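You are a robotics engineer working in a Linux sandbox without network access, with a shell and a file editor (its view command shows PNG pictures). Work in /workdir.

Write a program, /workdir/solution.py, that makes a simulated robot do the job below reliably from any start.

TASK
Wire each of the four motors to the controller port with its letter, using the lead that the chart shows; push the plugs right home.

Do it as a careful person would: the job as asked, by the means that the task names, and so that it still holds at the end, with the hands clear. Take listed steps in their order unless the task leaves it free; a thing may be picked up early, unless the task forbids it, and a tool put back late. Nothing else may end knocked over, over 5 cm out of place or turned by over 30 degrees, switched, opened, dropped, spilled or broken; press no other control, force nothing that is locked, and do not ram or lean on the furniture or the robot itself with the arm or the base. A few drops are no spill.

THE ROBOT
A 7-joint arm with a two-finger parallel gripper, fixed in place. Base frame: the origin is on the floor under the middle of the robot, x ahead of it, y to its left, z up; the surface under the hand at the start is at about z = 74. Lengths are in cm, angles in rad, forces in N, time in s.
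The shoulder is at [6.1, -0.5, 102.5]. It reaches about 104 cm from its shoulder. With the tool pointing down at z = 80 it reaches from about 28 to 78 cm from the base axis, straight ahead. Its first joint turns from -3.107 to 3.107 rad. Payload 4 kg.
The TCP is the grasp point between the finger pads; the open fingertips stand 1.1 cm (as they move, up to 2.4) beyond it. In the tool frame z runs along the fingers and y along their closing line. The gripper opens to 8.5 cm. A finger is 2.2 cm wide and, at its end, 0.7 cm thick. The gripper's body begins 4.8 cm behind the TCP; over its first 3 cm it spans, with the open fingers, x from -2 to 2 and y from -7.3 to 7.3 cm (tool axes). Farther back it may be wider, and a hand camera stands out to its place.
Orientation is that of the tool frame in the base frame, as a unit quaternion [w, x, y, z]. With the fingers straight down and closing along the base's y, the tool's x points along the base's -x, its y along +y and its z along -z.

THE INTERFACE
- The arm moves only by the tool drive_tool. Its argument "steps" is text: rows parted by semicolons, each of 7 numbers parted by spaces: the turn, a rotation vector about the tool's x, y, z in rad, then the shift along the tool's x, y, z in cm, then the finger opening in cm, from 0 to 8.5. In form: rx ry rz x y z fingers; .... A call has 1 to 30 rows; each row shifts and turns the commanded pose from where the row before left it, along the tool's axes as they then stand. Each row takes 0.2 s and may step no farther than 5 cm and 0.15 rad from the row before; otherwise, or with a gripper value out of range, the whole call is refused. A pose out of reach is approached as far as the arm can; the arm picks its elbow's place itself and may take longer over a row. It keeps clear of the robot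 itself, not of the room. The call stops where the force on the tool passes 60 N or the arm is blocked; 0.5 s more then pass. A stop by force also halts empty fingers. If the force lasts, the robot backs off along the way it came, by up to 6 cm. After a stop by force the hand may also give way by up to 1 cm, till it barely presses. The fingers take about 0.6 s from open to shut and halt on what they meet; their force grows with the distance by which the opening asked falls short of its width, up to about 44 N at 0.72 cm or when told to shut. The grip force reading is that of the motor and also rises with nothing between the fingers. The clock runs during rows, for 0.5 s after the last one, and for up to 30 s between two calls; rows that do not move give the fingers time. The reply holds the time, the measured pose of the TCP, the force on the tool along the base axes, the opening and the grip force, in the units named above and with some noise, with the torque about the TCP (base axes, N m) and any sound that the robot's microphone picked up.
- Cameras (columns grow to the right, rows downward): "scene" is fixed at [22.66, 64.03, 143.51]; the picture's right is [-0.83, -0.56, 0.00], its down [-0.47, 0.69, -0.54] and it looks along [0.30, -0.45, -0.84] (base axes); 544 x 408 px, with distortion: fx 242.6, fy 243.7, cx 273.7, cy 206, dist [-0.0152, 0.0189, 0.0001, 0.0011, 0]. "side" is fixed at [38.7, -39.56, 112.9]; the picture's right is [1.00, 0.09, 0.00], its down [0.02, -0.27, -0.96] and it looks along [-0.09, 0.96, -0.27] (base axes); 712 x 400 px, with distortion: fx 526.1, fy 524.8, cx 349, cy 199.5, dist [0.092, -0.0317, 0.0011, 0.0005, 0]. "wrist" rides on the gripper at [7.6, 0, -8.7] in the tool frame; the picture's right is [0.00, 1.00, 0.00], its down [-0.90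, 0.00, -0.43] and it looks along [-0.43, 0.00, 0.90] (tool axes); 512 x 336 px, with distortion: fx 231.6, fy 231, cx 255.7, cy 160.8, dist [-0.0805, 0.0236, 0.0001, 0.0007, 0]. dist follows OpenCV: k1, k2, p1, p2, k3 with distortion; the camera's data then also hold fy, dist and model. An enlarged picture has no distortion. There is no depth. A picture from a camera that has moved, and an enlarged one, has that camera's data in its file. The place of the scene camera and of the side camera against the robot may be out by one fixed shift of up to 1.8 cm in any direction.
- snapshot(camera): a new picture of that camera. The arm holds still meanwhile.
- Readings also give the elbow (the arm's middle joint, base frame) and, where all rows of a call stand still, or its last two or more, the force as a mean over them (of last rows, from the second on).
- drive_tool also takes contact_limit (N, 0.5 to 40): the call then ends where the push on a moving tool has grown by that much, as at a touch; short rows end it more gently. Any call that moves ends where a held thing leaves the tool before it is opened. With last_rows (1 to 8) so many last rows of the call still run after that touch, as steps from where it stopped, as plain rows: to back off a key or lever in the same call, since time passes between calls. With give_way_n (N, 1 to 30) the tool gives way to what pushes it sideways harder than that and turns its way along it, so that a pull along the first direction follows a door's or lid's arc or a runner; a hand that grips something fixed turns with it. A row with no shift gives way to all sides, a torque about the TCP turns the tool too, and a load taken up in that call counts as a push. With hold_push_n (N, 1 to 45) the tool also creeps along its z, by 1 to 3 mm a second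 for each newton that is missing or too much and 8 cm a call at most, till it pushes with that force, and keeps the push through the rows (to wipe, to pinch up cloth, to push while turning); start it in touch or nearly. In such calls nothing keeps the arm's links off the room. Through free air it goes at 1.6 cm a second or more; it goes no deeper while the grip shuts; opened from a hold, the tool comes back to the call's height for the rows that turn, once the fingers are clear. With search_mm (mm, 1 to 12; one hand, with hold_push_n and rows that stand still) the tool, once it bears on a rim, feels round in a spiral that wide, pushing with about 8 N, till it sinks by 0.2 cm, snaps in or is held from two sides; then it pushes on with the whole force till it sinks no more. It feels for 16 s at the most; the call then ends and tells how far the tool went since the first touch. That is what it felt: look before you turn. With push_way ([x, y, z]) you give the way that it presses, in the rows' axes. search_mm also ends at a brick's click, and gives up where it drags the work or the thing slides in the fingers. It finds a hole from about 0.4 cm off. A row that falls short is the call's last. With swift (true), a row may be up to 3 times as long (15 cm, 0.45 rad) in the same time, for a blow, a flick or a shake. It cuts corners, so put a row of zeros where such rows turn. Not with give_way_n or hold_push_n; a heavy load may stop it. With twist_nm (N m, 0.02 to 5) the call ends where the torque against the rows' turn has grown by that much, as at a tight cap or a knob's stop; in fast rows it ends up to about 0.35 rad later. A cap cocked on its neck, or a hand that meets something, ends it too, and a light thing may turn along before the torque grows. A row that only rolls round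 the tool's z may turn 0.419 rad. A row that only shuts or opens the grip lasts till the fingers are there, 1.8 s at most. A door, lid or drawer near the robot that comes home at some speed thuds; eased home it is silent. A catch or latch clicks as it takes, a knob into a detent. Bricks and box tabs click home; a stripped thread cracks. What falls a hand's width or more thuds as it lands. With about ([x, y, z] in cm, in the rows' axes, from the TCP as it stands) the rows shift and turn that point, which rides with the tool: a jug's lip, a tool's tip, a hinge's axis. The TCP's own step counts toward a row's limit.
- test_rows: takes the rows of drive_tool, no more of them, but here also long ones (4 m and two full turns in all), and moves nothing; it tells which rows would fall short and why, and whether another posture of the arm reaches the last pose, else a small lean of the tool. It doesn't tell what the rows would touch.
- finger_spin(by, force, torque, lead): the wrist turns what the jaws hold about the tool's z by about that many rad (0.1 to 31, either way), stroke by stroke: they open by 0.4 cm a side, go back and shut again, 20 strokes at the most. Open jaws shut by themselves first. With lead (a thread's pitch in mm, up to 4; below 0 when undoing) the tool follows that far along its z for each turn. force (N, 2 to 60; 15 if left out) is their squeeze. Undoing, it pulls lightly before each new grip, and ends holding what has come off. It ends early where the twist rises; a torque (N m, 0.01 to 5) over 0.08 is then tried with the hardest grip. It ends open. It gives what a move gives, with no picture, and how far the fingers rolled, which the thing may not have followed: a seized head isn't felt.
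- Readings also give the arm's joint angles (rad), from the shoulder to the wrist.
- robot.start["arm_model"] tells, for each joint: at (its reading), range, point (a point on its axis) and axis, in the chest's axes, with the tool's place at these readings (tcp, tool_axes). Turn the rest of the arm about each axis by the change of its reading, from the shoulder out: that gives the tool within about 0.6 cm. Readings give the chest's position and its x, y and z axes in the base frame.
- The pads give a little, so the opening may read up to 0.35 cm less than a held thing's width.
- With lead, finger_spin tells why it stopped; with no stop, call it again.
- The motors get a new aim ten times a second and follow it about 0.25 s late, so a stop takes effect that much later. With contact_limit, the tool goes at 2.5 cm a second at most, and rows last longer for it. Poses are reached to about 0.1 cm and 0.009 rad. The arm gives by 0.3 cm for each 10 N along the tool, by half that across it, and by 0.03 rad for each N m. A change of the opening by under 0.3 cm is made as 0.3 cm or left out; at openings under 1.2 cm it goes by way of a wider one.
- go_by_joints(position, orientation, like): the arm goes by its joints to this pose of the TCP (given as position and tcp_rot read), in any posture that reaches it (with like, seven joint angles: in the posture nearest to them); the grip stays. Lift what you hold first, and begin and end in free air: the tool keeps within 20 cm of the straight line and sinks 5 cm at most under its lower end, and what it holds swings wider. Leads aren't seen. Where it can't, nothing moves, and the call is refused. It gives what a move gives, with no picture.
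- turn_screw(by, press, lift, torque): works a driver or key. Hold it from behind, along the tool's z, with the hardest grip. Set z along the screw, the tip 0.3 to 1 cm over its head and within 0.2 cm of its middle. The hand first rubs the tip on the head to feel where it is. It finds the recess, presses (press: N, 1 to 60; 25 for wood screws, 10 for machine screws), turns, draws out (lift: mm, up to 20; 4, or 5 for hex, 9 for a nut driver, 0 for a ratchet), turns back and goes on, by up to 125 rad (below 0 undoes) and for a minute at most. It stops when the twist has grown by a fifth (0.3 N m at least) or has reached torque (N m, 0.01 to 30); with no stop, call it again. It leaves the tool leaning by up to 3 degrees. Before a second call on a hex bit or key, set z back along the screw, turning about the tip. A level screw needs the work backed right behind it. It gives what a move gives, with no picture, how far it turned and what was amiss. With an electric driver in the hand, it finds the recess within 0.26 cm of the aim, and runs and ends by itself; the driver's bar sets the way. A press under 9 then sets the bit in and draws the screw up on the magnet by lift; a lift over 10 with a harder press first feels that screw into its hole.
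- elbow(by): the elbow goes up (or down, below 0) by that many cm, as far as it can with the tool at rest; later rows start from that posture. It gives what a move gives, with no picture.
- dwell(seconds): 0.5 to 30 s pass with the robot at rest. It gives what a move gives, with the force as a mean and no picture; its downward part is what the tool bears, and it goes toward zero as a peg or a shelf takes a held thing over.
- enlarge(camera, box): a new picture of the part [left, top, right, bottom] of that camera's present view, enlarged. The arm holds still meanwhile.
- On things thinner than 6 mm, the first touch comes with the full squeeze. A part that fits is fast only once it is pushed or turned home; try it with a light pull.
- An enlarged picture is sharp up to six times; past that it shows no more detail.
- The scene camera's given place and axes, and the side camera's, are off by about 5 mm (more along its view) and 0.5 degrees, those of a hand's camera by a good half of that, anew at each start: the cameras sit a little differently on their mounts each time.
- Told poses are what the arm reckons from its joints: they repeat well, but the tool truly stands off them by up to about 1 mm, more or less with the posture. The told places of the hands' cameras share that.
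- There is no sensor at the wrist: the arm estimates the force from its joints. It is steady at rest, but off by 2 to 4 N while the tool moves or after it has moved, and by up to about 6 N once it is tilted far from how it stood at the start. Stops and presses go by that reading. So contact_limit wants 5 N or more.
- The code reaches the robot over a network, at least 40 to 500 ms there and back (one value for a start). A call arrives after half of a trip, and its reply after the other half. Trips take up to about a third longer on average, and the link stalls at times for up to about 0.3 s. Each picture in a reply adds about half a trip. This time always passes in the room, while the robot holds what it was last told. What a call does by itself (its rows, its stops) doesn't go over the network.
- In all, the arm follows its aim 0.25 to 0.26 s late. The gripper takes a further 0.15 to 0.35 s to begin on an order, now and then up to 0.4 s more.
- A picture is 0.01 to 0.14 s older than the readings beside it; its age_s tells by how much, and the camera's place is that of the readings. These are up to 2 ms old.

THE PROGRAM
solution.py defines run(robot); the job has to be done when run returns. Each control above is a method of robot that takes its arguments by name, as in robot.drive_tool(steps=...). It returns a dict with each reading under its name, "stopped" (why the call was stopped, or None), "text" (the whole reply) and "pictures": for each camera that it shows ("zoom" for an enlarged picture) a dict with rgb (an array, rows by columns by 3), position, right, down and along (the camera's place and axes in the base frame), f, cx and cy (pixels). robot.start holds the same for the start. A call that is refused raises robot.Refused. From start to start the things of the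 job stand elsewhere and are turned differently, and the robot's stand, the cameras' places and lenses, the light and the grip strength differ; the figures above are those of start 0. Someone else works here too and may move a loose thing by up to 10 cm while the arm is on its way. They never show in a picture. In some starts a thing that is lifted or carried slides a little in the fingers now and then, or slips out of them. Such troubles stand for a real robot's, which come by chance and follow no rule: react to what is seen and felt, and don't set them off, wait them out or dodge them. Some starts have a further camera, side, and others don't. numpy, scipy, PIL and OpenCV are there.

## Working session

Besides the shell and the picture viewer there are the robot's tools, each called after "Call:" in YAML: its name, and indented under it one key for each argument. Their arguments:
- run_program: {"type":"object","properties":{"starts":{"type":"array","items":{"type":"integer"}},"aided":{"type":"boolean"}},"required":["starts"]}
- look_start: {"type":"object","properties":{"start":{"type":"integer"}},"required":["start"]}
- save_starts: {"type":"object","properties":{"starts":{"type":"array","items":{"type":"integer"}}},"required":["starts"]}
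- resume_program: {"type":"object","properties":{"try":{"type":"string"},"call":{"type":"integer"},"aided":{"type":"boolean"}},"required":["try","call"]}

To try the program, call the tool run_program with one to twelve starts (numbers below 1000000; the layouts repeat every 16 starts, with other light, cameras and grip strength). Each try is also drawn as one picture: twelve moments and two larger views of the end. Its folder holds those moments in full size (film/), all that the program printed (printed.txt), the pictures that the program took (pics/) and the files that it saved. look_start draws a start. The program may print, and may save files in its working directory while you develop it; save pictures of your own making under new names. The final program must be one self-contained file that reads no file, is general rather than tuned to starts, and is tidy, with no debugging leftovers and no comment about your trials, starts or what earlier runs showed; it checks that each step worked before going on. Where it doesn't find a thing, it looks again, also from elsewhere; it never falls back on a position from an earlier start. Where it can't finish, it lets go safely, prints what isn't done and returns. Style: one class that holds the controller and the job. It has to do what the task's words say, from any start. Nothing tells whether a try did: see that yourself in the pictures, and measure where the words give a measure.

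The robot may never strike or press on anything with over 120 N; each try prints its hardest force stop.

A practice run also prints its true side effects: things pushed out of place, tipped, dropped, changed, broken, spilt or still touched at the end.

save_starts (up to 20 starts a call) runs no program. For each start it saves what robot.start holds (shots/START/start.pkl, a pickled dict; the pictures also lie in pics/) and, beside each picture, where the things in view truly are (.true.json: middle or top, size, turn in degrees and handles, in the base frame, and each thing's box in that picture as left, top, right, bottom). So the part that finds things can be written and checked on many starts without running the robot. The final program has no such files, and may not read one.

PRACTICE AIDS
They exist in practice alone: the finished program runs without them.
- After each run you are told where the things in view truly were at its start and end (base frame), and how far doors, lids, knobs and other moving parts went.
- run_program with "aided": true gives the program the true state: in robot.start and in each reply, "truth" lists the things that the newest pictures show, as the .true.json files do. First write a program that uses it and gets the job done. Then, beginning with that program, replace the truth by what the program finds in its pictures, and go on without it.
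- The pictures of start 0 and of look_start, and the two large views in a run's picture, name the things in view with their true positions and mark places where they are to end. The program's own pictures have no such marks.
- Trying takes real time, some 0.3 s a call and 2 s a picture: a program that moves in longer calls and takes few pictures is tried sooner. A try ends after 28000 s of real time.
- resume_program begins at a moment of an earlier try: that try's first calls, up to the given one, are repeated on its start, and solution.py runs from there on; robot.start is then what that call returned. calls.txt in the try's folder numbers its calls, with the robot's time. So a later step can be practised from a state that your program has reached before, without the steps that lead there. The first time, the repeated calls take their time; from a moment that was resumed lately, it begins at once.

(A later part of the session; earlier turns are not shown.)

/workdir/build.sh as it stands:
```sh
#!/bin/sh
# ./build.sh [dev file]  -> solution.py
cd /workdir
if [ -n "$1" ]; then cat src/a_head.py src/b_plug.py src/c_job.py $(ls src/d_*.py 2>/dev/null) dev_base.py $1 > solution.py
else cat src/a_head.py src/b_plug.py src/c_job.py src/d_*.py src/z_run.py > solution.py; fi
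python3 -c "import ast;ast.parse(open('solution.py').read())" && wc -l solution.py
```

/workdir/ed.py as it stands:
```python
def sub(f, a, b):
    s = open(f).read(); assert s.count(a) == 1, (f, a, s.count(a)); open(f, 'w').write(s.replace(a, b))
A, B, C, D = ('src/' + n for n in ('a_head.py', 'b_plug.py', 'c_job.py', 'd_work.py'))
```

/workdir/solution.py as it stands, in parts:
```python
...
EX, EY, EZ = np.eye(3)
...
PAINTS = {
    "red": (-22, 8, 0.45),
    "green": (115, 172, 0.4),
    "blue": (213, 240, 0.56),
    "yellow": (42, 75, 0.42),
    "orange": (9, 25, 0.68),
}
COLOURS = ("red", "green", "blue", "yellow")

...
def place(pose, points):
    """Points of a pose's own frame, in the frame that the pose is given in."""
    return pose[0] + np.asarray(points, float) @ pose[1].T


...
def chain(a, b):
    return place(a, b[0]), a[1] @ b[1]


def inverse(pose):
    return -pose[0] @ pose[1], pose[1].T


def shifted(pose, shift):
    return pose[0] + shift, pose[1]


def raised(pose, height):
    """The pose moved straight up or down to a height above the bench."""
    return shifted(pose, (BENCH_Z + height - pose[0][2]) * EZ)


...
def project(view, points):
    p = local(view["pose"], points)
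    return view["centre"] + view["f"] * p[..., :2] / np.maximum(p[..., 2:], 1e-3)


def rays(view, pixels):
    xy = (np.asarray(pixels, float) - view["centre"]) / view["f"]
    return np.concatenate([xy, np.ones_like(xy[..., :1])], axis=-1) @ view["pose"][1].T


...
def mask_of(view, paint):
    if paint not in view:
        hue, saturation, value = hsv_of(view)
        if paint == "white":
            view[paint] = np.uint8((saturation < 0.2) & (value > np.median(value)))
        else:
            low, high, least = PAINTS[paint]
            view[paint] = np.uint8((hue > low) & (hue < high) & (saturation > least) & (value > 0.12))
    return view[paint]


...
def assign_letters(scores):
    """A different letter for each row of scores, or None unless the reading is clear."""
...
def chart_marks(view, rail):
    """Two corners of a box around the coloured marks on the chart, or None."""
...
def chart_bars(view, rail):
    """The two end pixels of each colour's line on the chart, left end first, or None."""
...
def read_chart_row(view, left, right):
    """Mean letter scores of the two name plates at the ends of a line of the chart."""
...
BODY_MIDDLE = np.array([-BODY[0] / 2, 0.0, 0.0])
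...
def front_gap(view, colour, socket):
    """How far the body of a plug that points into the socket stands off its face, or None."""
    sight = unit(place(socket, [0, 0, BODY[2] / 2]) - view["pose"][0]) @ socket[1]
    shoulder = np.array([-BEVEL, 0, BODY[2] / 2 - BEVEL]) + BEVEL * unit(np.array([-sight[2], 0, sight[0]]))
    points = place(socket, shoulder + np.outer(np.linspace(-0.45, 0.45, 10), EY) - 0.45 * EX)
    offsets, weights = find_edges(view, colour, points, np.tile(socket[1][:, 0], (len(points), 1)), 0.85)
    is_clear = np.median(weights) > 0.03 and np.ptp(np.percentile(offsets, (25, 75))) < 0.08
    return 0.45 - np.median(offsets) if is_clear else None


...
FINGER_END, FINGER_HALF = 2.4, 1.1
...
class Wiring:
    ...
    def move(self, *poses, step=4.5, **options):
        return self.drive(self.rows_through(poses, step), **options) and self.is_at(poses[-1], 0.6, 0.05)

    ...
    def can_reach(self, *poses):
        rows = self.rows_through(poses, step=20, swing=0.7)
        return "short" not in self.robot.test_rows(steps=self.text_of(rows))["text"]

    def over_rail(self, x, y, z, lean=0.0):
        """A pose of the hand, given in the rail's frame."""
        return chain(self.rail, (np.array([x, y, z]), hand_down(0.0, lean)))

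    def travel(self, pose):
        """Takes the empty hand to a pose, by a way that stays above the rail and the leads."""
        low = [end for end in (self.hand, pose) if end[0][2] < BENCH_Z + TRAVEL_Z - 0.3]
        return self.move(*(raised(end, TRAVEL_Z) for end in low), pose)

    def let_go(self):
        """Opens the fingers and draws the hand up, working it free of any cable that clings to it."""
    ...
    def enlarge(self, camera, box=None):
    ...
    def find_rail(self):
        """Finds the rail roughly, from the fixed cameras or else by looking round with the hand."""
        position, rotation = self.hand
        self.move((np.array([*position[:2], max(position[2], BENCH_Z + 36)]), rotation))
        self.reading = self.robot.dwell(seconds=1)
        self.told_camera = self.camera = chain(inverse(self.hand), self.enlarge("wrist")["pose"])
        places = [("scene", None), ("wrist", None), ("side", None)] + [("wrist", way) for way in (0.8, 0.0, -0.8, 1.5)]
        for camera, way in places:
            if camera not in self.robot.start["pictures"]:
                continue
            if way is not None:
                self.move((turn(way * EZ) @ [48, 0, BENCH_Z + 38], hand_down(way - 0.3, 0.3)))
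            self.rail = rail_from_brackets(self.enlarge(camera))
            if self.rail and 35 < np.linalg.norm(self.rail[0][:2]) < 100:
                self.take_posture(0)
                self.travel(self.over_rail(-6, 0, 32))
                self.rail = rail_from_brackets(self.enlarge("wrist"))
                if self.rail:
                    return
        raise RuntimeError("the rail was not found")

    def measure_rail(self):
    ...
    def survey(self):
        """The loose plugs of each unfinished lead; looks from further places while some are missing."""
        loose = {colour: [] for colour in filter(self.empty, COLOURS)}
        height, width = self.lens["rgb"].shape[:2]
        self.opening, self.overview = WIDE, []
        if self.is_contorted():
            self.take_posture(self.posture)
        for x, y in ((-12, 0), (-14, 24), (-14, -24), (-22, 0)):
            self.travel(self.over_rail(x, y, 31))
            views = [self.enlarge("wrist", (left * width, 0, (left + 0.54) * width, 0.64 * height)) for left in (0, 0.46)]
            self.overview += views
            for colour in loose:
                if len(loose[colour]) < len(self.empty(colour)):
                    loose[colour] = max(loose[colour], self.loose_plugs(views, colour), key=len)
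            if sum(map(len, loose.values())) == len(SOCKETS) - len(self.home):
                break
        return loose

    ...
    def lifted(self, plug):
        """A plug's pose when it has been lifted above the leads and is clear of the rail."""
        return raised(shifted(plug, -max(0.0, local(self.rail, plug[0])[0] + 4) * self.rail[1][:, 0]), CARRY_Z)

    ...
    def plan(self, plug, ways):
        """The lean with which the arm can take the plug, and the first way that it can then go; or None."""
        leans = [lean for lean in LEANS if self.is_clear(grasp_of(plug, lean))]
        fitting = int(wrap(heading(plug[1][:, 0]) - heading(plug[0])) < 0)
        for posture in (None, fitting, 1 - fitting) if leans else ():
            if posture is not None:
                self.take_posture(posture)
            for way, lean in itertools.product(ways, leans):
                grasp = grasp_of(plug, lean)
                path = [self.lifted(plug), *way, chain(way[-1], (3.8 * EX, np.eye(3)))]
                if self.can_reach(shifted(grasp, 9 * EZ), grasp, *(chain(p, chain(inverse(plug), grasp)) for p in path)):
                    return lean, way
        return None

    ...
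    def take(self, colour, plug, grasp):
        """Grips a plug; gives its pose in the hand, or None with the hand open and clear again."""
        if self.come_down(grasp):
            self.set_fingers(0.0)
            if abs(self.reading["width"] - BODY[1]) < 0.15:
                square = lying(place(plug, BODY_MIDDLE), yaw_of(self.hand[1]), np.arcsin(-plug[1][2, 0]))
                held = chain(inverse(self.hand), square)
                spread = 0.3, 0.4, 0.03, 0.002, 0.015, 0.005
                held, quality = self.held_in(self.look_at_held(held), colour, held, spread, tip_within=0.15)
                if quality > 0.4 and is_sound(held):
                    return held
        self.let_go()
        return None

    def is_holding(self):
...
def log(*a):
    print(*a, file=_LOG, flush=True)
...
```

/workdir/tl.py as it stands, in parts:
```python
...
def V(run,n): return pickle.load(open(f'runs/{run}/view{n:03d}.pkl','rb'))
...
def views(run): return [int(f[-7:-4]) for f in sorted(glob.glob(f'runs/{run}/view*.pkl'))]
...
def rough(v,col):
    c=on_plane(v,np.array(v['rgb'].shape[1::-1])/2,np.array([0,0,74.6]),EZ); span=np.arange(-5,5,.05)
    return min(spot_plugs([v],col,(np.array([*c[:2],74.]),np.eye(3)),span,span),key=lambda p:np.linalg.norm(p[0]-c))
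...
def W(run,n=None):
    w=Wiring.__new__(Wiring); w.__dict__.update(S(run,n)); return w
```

View /workdir/v/a.png

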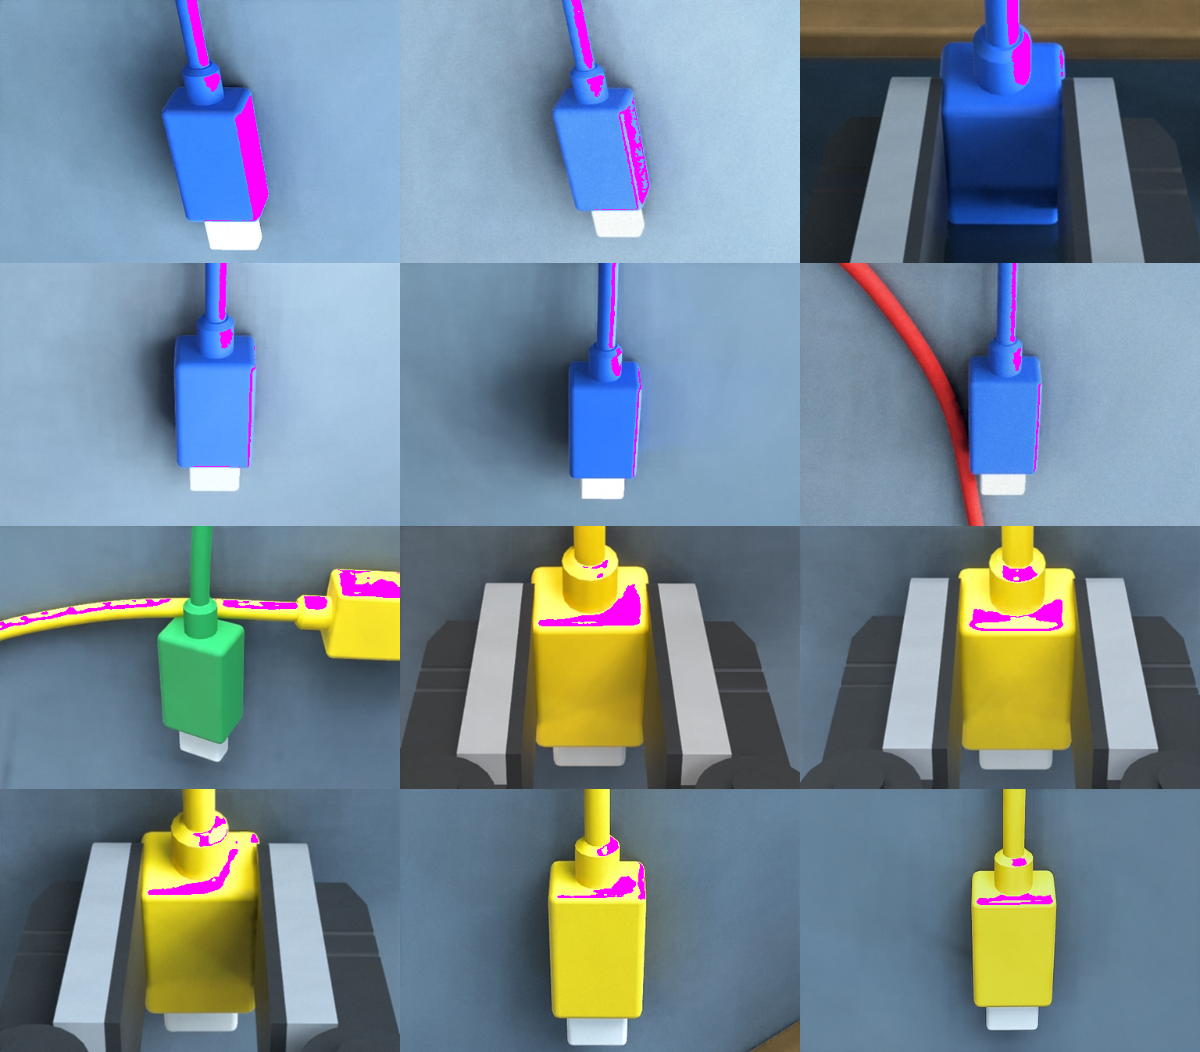

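```bash
cd /workdir && cp -r src src_v5 && cat > /tmp/e.py <<'E'
exec(open('ed.py').read())
sub(A,'''COLOURS = ("red"''','''PAINTS_IN_GLARE = {**PAINTS, "blue": (202, 240, 0.46), "yellow": (42, 75, 0.28)}
COLOURS = ("red"''')
sub(A,'''            low, high, least = PAINTS[paint]
            view[paint] = np.uint8((hue > low) & (hue < high) & (saturation > least) & (value > 0.12))
''','''            plain, glaring = ((hue > low) & (hue < high) & (saturation > least)
                              for low, high, least in (PAINTS[paint], PAINTS_IN_GLARE[paint]))
            view[paint] = np.uint8(plain & (value > 0.12) | glaring & (value > 0.93))
''')
sub(B,'''    is_clear = np.median(weights) > 0.03 and np.ptp(np.percentile(offsets, (25, 75))) < 0.08
    return 0.45 - np.median(offsets) if is_clear else None''','''    is_straight = np.median(weights) > 0.03 and np.ptp(np.percentile(offsets, (25, 75))) < 0.08
    return 0.45 - np.median(offsets) if is_straight else None''')
E
python3 /tmp/e.py && ./build.sh && awk 'length>120{print FILENAME": "FNR": "length}' solution.py; python3 -m pyflakes solution.py 2>&1 | head; cat > /tmp/u.py <<'E'
import re,ast
s=open('/workdir/solution.py').read(); t=ast.parse(s)
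names=[n.name for n in ast.walk(t) if isinstance(n,ast.FunctionDef)]+[x.id for n in t.body if isinstance(n,ast.Assign) for tg in n.targets for x in ast.walk(tg) if isinstance(x,ast.Name)]
print([n for n in names if len(re.findall(r'\b'+n+r'\b',s))<2])
E
python3 /tmp/u.py
cat > /tmp/t.py <<'E'
exec(open('tl.py').read())
v=V('021_start12',233); print(place(rough(v,'blue'),BODY_MIDDLE))
for run in sorted(set(f.split('/')[1] for f in glob.glob('runs/02[1256]_*/log.txt')+glob.glob('runs/030_*/log.txt'))):
    w=W(run,0); ns=[n for n in views(run) if 20<n<45]; o=[]
    for n in ns:
        v=V(run,n)
        if chart_marks(v,w.rail) is not None and v['f']<240:
            b=chart_bars(V(run,n+1),w.rail); 
            if b is None: o.append((n,None)); continue
            sc=[]
            for k,ends in enumerate(b):
                c=V(run,n+2+k); vv=V(run,n+1)
                sc.append(read_chart_row(c,*project(c,vv['pose'][0]+30*rays(vv,ends))))
            o.append((n,assign_letters(sc),np.max(sc,axis=1).round(2))); break
    print(run,o)
E
python3 /tmp/t.py
```

```text
1356 solution.py
solution.py: 928: 122
solution.py: 1053: 121
python3.13: No module named pyflakes
['run', '__init__']
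[ 5.54 76.14 74.6 ]
021_start0 [(26, ['X', 'Y', 'Z', 'E'], array([0.98, 0.96, 0.95, 0.85], dtype=float32))]
021_start12 [(26, ['X', 'Y', 'Z', 'E'], array([0.95, 0.89, 0.93, 0.83], dtype=float32))]
021_start3 [(26, ['X', 'Y', 'Z', 'E'], array([0.92, 0.96, 0.92, 0.84]))]
021_start7 [(26, ['X', 'Y', 'Z', 'E'], array([0.94, 0.92, 0.92, 0.82], dtype=float32))]
022_start0 [(26, ['X', 'Y', 'Z', 'E'], array([0.93, 0.9 , 0.95, 0.83], dtype=float32))]
022_start3 [(26, ['X', 'Y', 'Z', 'E'], array([0.94, 0.96, 0.93, 0.86]))]
025_start1 [(28, ['X', 'Y', 'Z', 'E'], array([0.92, 0.95, 0.93, 0.83], dtype=float32))]
025_start2 [(28, ['X', 'Y', 'Z', 'E'], array([0.97, 0.92, 0.93, 0.86], dtype=float32))]
025_start4 [(28, ['X', 'Y', 'Z', 'E'], array([0.94, 0.95, 0.94, 0.93], dtype=float32))]
025_start5 [(28, ['X', 'Y', 'Z', 'E'], array([0.94, 0.98, 0.94, 0.86]))]
025_start6 [(33, ['X', 'Y', 'Z', 'E'], array([0.94, 0.93, 0.91, 0.91], dtype=float32))]
025_start8 [(28, ['X', 'Y', 'Z', 'E'], array([0.93, 0.97, 0.93, 0.86], dtype=float32))]
026_start10 [(28, ['X', 'Y', 'Z', 'E'], array([0.95, 0.95, 0.94, 0.86]))]
026_start11 [(28, ['X', 'Y', 'Z', 'E'], array([0.89, 0.95, 0.9 , 0.75]))]
026_start13 [(28, ['X', 'Y', 'Z', 'E'], array([0.95, 0.99, 0.95, 0.9 ], dtype=float32))]
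026_start14 [(28, ['X', 'Y', 'Z', 'E'], array([0.95, 0.95, 0.94, 0.89]))]
026_start15 [(28, ['X', 'Y', 'Z', 'E'], array([0.93, 0.94, 0.94, 0.9 ]))]
026_start9 [(28, ['X', 'Y', 'Z', 'E'], array([0.9 , 0.97, 0.93, 0.86]))]
030_start15 [(28, ['X', 'Y', 'Z', 'E'], array([0.96, 0.93, 0.94, 0.88]))]
030_start2 [(28, ['X', 'Y', 'Z', 'E'], array([0.93, 0.91, 0.94, 0.89], dtype=float32))]
030_start6 [(33, ['X', 'Y', 'Z', 'E'], array([0.98, 0.92, 0.91, 0.91], dtype=float32))]
030_start9 [(28, ['X', 'Y', 'Z', 'E'], array([0.94, 0.96, 0.93, 0.82]))]
```

```bash
cd /workdir && cat > /tmp/e.py <<'E'
exec(open('ed.py').read())
sub(D,'''            views = [self.enlarge("wrist", (left * width, 0, (left + 0.54) * width, 0.64 * height)) for left in (0, 0.46)]
''','''            views = [self.enlarge("wrist", box) for box in halves]
''')
sub(D,'''        height, width = self.lens["rgb"].shape[:2]
        self.opening, self.overview''','''        height, width = self.lens["rgb"].shape[:2]
        halves = [(left * width, 0, (left + 0.54) * width, 0.64 * height) for left in (0, 0.46)]
        self.opening, self.overview''')
sub(D,'''                path = [self.lifted(plug), *way, chain(way[-1], (3.8 * EX, np.eye(3)))]
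                if self.can_reach(shifted(grasp, 9 * EZ), grasp, *(chain(p, chain(inverse(plug), grasp)) for p in path)):
''','''                path = [self.lifted(plug), *way, chain(way[-1], (3.8 * EX, np.eye(3)))]
                hands = [chain(pose, chain(inverse(plug), grasp)) for pose in path]
                if self.can_reach(shifted(grasp, 9 * EZ), grasp, *hands):
''')
sub(C,'''                if self.rail:
                    return
        raise RuntimeError("the rail was not found")''','''                if self.rail:
                    return
            self.rail = None
        raise RuntimeError("the rail was not found")''')
sub(D,'''            self.let_go()
        if self.rail:
            self.travel(self.over_rail(-10, 0, 28))''','''            if self.opening == 0:
                self.move(raised(self.hand, FINGER_END + 0.8), step=0.5, contact_limit=8)
            self.let_go()
        if self.rail:
            self.travel(self.over_rail(-10, 0, 28))''')
E
python3 /tmp/e.py && ./build.sh && awk 'length>120{print FILENAME": "FNR": "length}' solution.py; grep -n "open(\|print(\|pickle" solution.py
```

```text
1361 solution.py
1352:            print(f"Not finished: {problem}. Leads that are not wired: {', '.join(unfinished) or 'none'}.")
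```

Call:
run_program:
  starts: [100,101,102,103,104,105]

```text
start 100: the program ran to its end; ended at 666 s after 313 calls; force stops 0; side effects: none; picture: runs/031_start100/film.png
truly, at the start (base frame, cm): blue lead middle [20.7, 57.5, 74.3]; blue plug middle [20.2, 68.9, 74.6], turned -26.0 degrees; blue plug middle [30.1, 64.0, 74.6], turned -26.0 degrees; red lead middle [40.7, 37.4, 74.3]; red plug middle [43.3, 48.4, 74.6], turned -42.0 degrees; red plug middle [51.4, 41.0, 74.6], turned -42.0 degrees; green lead middle [35.6, 28.9, 74.3]; green plug middle [38.1, 40.0, 74.6], turned -42.0 degrees; green plug middle [46.3, 32.7, 74.6], turned -41.0 degrees; yellow lead middle [57.8, 22.3, 74.3]; yellow plug middle [66.1, 30.1, 74.6], turned -76.0 degrees; yellow plug middle [68.8, 19.5, 74.6], turned -76.0 degrees
truly, at the end (base frame, cm): blue lead middle [52.0, 34.7, 76.6]; blue plug middle [50.1, 48.4, 78.0], turned -45.0 degrees; blue plug middle [65.9, 32.7, 78.0], turned -45.0 degrees; red lead middle [33.7, 51.2, 76.0]; red plug middle [36.9, 61.7, 78.0], turned -45.0 degrees; red plug middle [43.9, 54.7, 78.0], turned -45.0 degrees; green lead middle [33.1, 53.5, 76.7]; green plug middle [31.2, 67.3, 78.0], turned -44.0 degrees; green plug middle [47.0, 51.6, 78.0], turned -45.0 degrees; yellow lead middle [49.1, 36.1, 75.9]; yellow plug middle [53.2, 45.3, 78.0], turned -45.0 degrees; yellow plug middle [60.2, 38.3, 78.0], turned -45.0 degrees; wiring chart middle [65.3, 70.9, 87.3], turned -47.0 degrees

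start 101: the program ran to its end; ended at 512 s after 312 calls; force stops 0; side effects: none; picture: runs/031_start101/film.png
truly, at the start (base frame, cm): blue lead middle [11.8, 54.4, 74.3]; blue plug middle [12.8, 65.7, 74.6], turned -34.0 degrees; blue plug middle [21.9, 59.6, 74.6], turned -34.0 degrees; red lead middle [30.4, 42.7, 74.3]; red plug middle [29.8, 53.4, 74.6], turned -20.0 degrees; red plug middle [40.1, 49.6, 74.6], turned -20.0 degrees; green lead middle [35.8, 27.6, 74.4]; green plug middle [35.5, 39.1, 74.6], turned -28.0 degrees; green plug middle [45.4, 33.5, 74.6], turned -27.0 degrees; yellow lead middle [45.4, 28.0, 74.3]; yellow plug middle [43.6, 39.1, 74.6], turned -21.0 degrees; yellow plug middle [54.0, 35.5, 74.6], turned -20.0 degrees
truly, at the end (base frame, cm): blue lead middle [44.9, 34.6, 76.6]; blue plug middle [43.1, 48.4, 78.0], turned -44.0 degrees; blue plug middle [58.8, 32.7, 78.0], turned -45.0 degrees; red lead middle [25.7, 52.2, 76.0]; red plug middle [29.8, 61.7, 78.0], turned -45.0 degrees; red plug middle [36.8, 54.7, 78.0], turned -45.0 degrees; green lead middle [26.1, 53.4, 76.6]; green plug middle [24.2, 67.3, 78.0], turned -45.0 degrees; green plug middle [39.9, 51.5, 77.9], turned -45.0 degrees; yellow lead middle [42.9, 34.9, 76.0]; yellow plug middle [46.2, 45.3, 78.0], turned -45.0 degrees; yellow plug middle [53.2, 38.3, 78.0], turned -45.0 degrees; wiring chart middle [56.5, 69.0, 87.3], turned -32.0 degrees

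start 102: the program ran to its end; ended at 558 s after 333 calls; force stops 0; side effects: none; picture: runs/031_start102/film.png
truly, at the start (base frame, cm): blue lead middle [41.4, 26.8, 74.3]; blue plug middle [50.8, 33.1, 74.6], turned -85.0 degrees; blue plug middle [51.8, 22.1, 74.6], turned -85.0 degrees; red lead middle [35.0, 11.3, 74.3]; red plug middle [44.1, 18.1, 74.6], turned -83.0 degrees; red plug middle [45.6, 7.2, 74.6], turned -82.0 degrees; green lead middle [37.2, -9.3, 74.3]; green plug middle [46.4, -2.9, 74.6], turned -83.0 degrees; green plug middle [47.7, -13.8, 74.6], turned -83.0 degrees; yellow lead middle [29.8, -21.3, 74.3]; yellow plug middle [39.6, -15.7, 74.6], turned -90.0 degrees; yellow plug middle [39.7, -26.7, 74.6], turned -89.0 degrees
truly, at the end (base frame, cm): blue lead middle [46.3, -12.2, 76.6]; blue plug middle [54.7, -1.2, 78.0], turned -90.0 degrees; blue plug middle [54.7, -23.5, 78.0], turned -90.0 degrees; red lead middle [45.0, 12.6, 76.0]; red plug middle [54.7, 17.5, 78.0], turned -90.0 degrees; red plug middle [54.7, 7.6, 78.0], turned -90.0 degrees; green lead middle [46.4, 14.5, 76.2]; green plug middle [54.7, 25.5, 78.0], turned -89.0 degrees; green plug middle [54.7, 3.2, 78.0], turned -90.0 degrees; yellow lead middle [45.0, -10.6, 75.9]; yellow plug middle [54.7, -5.6, 78.0], turned -90.0 degrees; yellow plug middle [54.7, -15.5, 78.0], turned -90.0 degrees; wiring chart middle [84.2, 1.3, 87.3], turned -86.0 degrees

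start 103: the program ran to its end; ended at 532 s after 326 calls; force stops 0; side effects: none; picture: runs/031_start103/film.png
truly, at the start (base frame, cm): blue lead middle [21.6, 54.4, 74.3]; blue plug middle [22.6, 65.7, 74.6], turned -34.0 degrees; blue plug middle [31.7, 59.6, 74.6], turned -34.0 degrees; red lead middle [36.9, 42.1, 74.3]; red plug middle [39.3, 53.2, 74.6], turned -41.0 degrees; red plug middle [47.6, 46.0, 74.6], turned -41.0 degrees; green lead middle [35.3, 32.8, 74.4]; green plug middle [35.3, 44.2, 74.6], turned -28.0 degrees; green plug middle [44.9, 38.8, 74.6], turned -29.0 degrees; yellow lead middle [62.8, 13.7, 74.3]; yellow plug middle [66.3, 24.6, 74.6], turned -47.0 degrees; yellow plug middle [73.8, 16.5, 74.6], turned -47.0 degrees
truly, at the end (base frame, cm): blue lead middle [55.5, 31.1, 76.7]; blue plug middle [53.7, 44.9, 78.0], turned -45.0 degrees; blue plug middle [69.4, 29.1, 78.0], turned -45.0 degrees; red lead middle [37.0, 47.9, 76.1]; red plug middle [40.4, 58.1, 78.0], turned -45.0 degrees; red plug middle [47.4, 51.1, 78.0], turned -45.0 degrees; green lead middle [36.7, 49.9, 76.5]; green plug middle [34.8, 63.8, 78.0], turned -44.0 degrees; green plug middle [50.5, 48.0, 78.0], turned -46.0 degrees; yellow lead middle [53.5, 31.4, 76.0]; yellow plug middle [56.8, 41.8, 78.0], turned -45.0 degrees; yellow plug middle [63.8, 34.8, 78.0], turned -45.0 degrees; wiring chart middle [62.5, 75.2, 87.3], turned -55.0 degrees

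start 104: the program ran to its end; ended at 577 s after 349 calls; force stops 0; side effects: none; picture: runs/031_start104/film.png
truly, at the start (base frame, cm): blue lead middle [11.4, 63.8, 74.3]; blue plug middle [19.5, 71.9, 74.6], turned -74.0 degrees; blue plug middle [22.5, 61.3, 74.6], turned -74.0 degrees; red lead middle [31.4, 49.1, 74.3]; red plug middle [31.7, 60.4, 74.6], turned -31.0 degrees; red plug middle [41.2, 54.8, 74.6], turned -31.0 degrees; green lead middle [37.0, 37.3, 74.3]; green plug middle [41.2, 47.8, 74.6], turned -51.0 degrees; green plug middle [48.1, 39.3, 74.6], turned -51.0 degrees; yellow lead middle [55.5, 21.2, 74.3]; yellow plug middle [60.7, 31.3, 74.6], turned -56.0 degrees; yellow plug middle [66.8, 22.1, 74.6], turned -56.0 degrees
truly, at the end (base frame, cm): blue lead middle [48.4, 38.2, 76.7]; blue plug middle [46.6, 52.0, 78.0], turned -44.0 degrees; blue plug middle [62.4, 36.2, 78.0], turned -45.0 degrees; red lead middle [30.0, 54.8, 76.0]; red plug middle [33.4, 65.2, 78.0], turned -45.0 degrees; red plug middle [40.4, 58.2, 78.0], turned -45.0 degrees; green lead middle [29.7, 57.1, 76.2]; green plug middle [27.7, 70.9, 78.0], turned -45.0 degrees; green plug middle [43.5, 55.1, 78.0], turned -45.0 degrees; yellow lead middle [46.4, 38.5, 76.0]; yellow plug middle [49.7, 48.9, 78.0], turned -45.0 degrees; yellow plug middle [56.7, 41.9, 78.0], turned -45.0 degrees; wiring chart middle [64.5, 62.8, 87.3], turned -43.0 degrees

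start 105: the program ran to its end; ended at 598 s after 365 calls; force stops 0; side effects: none; picture: runs/031_start105/film.png
truly, at the start (base frame, cm): blue lead middle [13.1, 33.3, 74.2]; blue plug middle [16.7, 44.1, 74.6], turned -47.0 degrees; blue plug middle [24.2, 36.0, 74.6], turned -47.0 degrees; red lead middle [27.4, 33.5, 74.3]; red plug middle [31.4, 44.1, 74.6], turned -49.0 degrees; red plug middle [38.5, 35.8, 74.6], turned -49.0 degrees; green lead middle [43.7, 19.7, 74.3]; green plug middle [48.9, 30.9, 74.6], turned -66.0 degrees; green plug middle [53.3, 20.8, 74.6], turned -66.0 degrees; yellow lead middle [37.1, 5.8, 74.0]; yellow plug middle [42.9, 15.5, 74.6], turned -60.0 degrees; yellow plug middle [48.4, 6.0, 74.6], turned -60.0 degrees
truly, at the end (base frame, cm): blue lead middle [52.1, 20.5, 76.2]; blue plug middle [50.1, 34.3, 78.0], turned -44.0 degrees; blue plug middle [65.9, 18.5, 78.0], turned -45.0 degrees; red lead middle [33.6, 37.1, 75.9]; red plug middle [36.9, 47.5, 78.0], turned -45.0 degrees; red plug middle [43.9, 40.5, 78.0], turned -45.0 degrees; green lead middle [34.1, 38.7, 76.7]; green plug middle [31.3, 53.1, 78.0], turned -44.0 degrees; green plug middle [47.0, 37.4, 78.0], turned -45.0 degrees; yellow lead middle [52.0, 19.9, 76.1]; yellow plug middle [53.3, 31.2, 78.0], turned -45.0 degrees; yellow plug middle [60.3, 24.2, 78.0], turned -45.0 degrees; wiring chart middle [61.3, 58.6, 87.3], turned -31.0 degrees
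```

```bash
cd /workdir && md5sum solution.py && for s in 100 101 102 103 104 105; do echo "== $s: printed $(wc -c < runs/031_start$s/printed.txt) bytes; $(ls runs/031_start$s | tr '\n' ' ')"; cat runs/031_start$s/printed.txt; done; head -c 1200 runs/031_start100/calls.txt; ls runs/031_start100/film; ls runs/031_start100/pics | tail -6
```

```text
a5affbcee1232eb2dbf55e72ee8c3690  solution.py
== 100: printed 0 bytes; calls.txt film film.png pics printed.txt solution.py 
== 101: printed 0 bytes; calls.txt film film.png pics printed.txt solution.py 
== 102: printed 0 bytes; calls.txt film film.png pics printed.txt solution.py 
== 103: printed 0 bytes; calls.txt film film.png pics printed.txt solution.py 
== 104: printed 0 bytes; calls.txt film film.png pics printed.txt solution.py 
== 105: printed 0 bytes; calls.txt film film.png pics printed.txt solution.py 
1 1.5 s drive_tool
2 3.5 s dwell
3 4.1 s enlarge
4 4.8 s enlarge
5 8.9 s drive_tool
6 23.5 s go_by_joints
7 25.1 s drive_tool
8 25.7 s enlarge
9 28.8 s drive_tool
10 29.3 s enlarge
11 32.0 s drive_tool
12 32.5 s enlarge
13 36.0 s drive_tool
14 36.5 s enlarge
15 39.3 s drive_tool
16 39.9 s enlarge
17 42.6 s drive_tool
18 43.1 s enlarge
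19 46.6 s drive_tool
20 47.2 s enlarge
21 50.2 s drive_tool
22 50.7 s enlarge
23 53.6 s drive_tool
24 54.2 s enlarge
25 57.9 s drive_tool
26 58.4 s enlarge
27 61.4 s drive_tool
28 61.9 s enlarge
29 62.8 s enlarge
30 63.6 s enlarge
31 64.4 s enlarge
32 65.2 s enlarge
33 65.9 s enlarge
34 68.3 s drive_tool
35 68.8 s enlarge
36 69.7 s enlarge
37 73.6 s test_rows
38 76.1 s drive_tool
39 76.7 s enlarge
40 78.7 s drive_tool
41 79.2 s enlarge
42 81.2 s drive_tool
43 81.7 s enlarge
44 83.8 s drive_tool
45 84.2 s enlarge
46 87.7 s drive_tool
47 89.5 s drive_tool
48 91.3 s drive_tool
49 91.9 s enlarge
50 93.6 s drive_tool
51 97.6 s drive_tool
52 104.2 s drive_tool
53 107.1 s drive_tool
54 107.7 s enlarge
55 109.8 s drive_tool
56 111.0 s drive_tool
57 112.2 s drive_tool
58 117.9 s drive_tool
59 118.4 s enlarge
60 120.3 s drive_tool
61 121.5 s drive_tool
62 125.500_0s.png
01_36s.png
02_64s.png
03_94s.png
04_125s.png
05_159s.png
06_199s.png
07_253s.png
08_321s.png
09_429s.png
10_542s.png
11_666s.png
353_zoom.json
353_zoom.png
355_zoom.json
355_zoom.png
357_zoom.json
357_zoom.png
```

View /workdir/runs/031_start100/film.png

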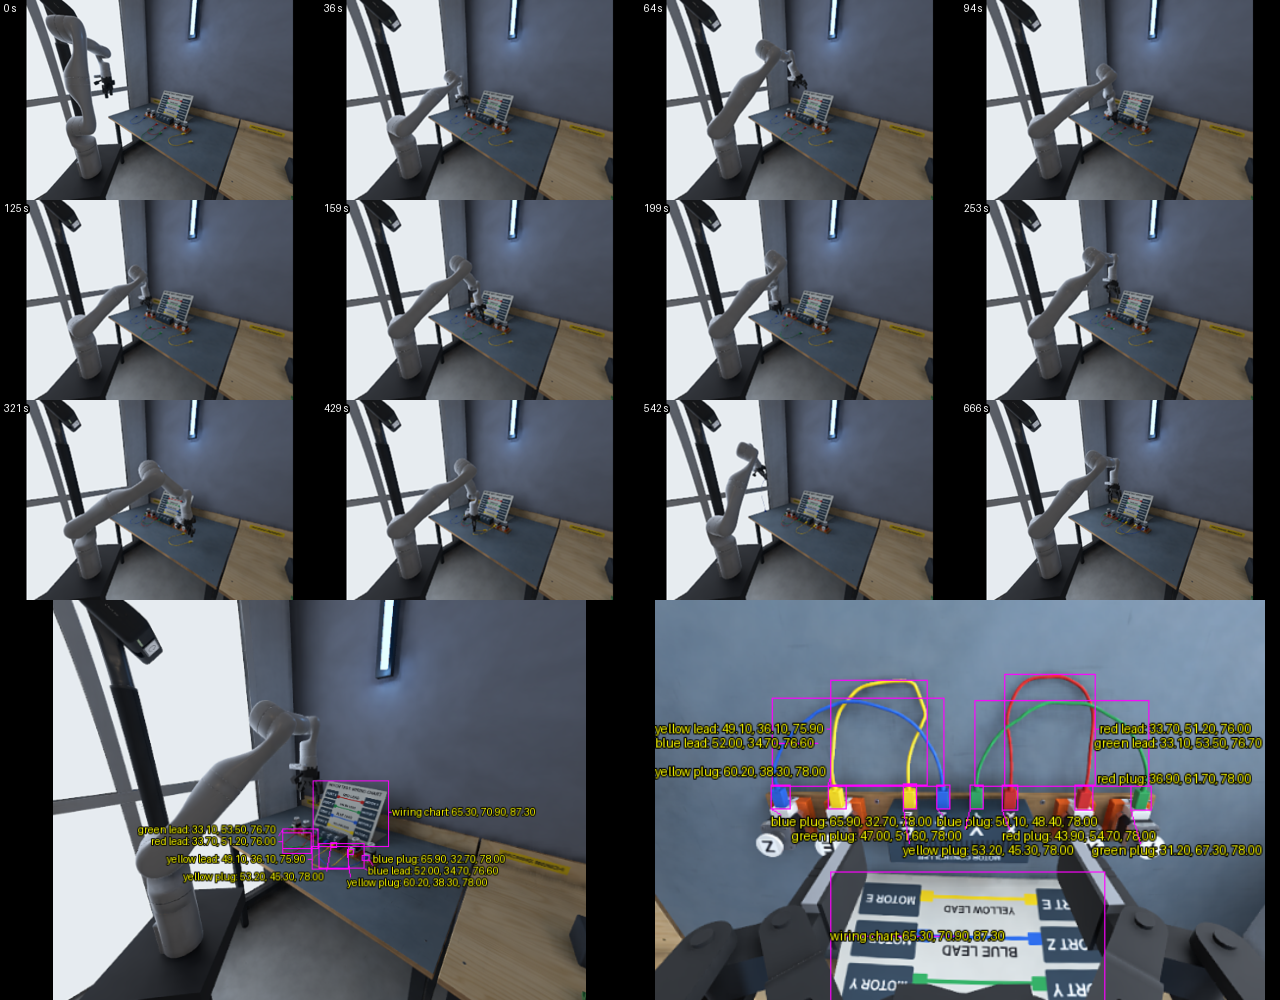

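```bash
cd /workdir && cat > fin.py <<'E'
import sys,glob,cv2,numpy as np
rows=[]
for run in sys.argv[1:]:
    fs=sorted(glob.glob(f'runs/{run}/pics/*_zoom.png'),key=lambda f:int(f.split('/')[-1].split('_')[0]))
    calls=[l.split() for l in open(f'runs/{run}/calls.txt')]
    ens=[i for i,c in enumerate(calls) if c[-1]=='enlarge']
    k=next(j for j,i in enumerate(ens) if i>15 and all(calls[i+d][-1]=='enlarge' for d in range(6)))
    ims=[cv2.rotate(cv2.resize(cv2.imread(f),(390,256),interpolation=cv2.INTER_AREA),cv2.ROTATE_180) for f in [fs[k+1]]+fs[-3:]]
    cv2.putText(ims[0],run,(4,18),0,.6,(255,0,255),2); rows.append(np.hstack(ims))
cv2.imwrite('v/a.png',np.vstack(rows))
E
python3 fin.py 031_start100 031_start101 031_start102 031_start103 031_start104 031_start105 && echo ok
```

```text
ok
```

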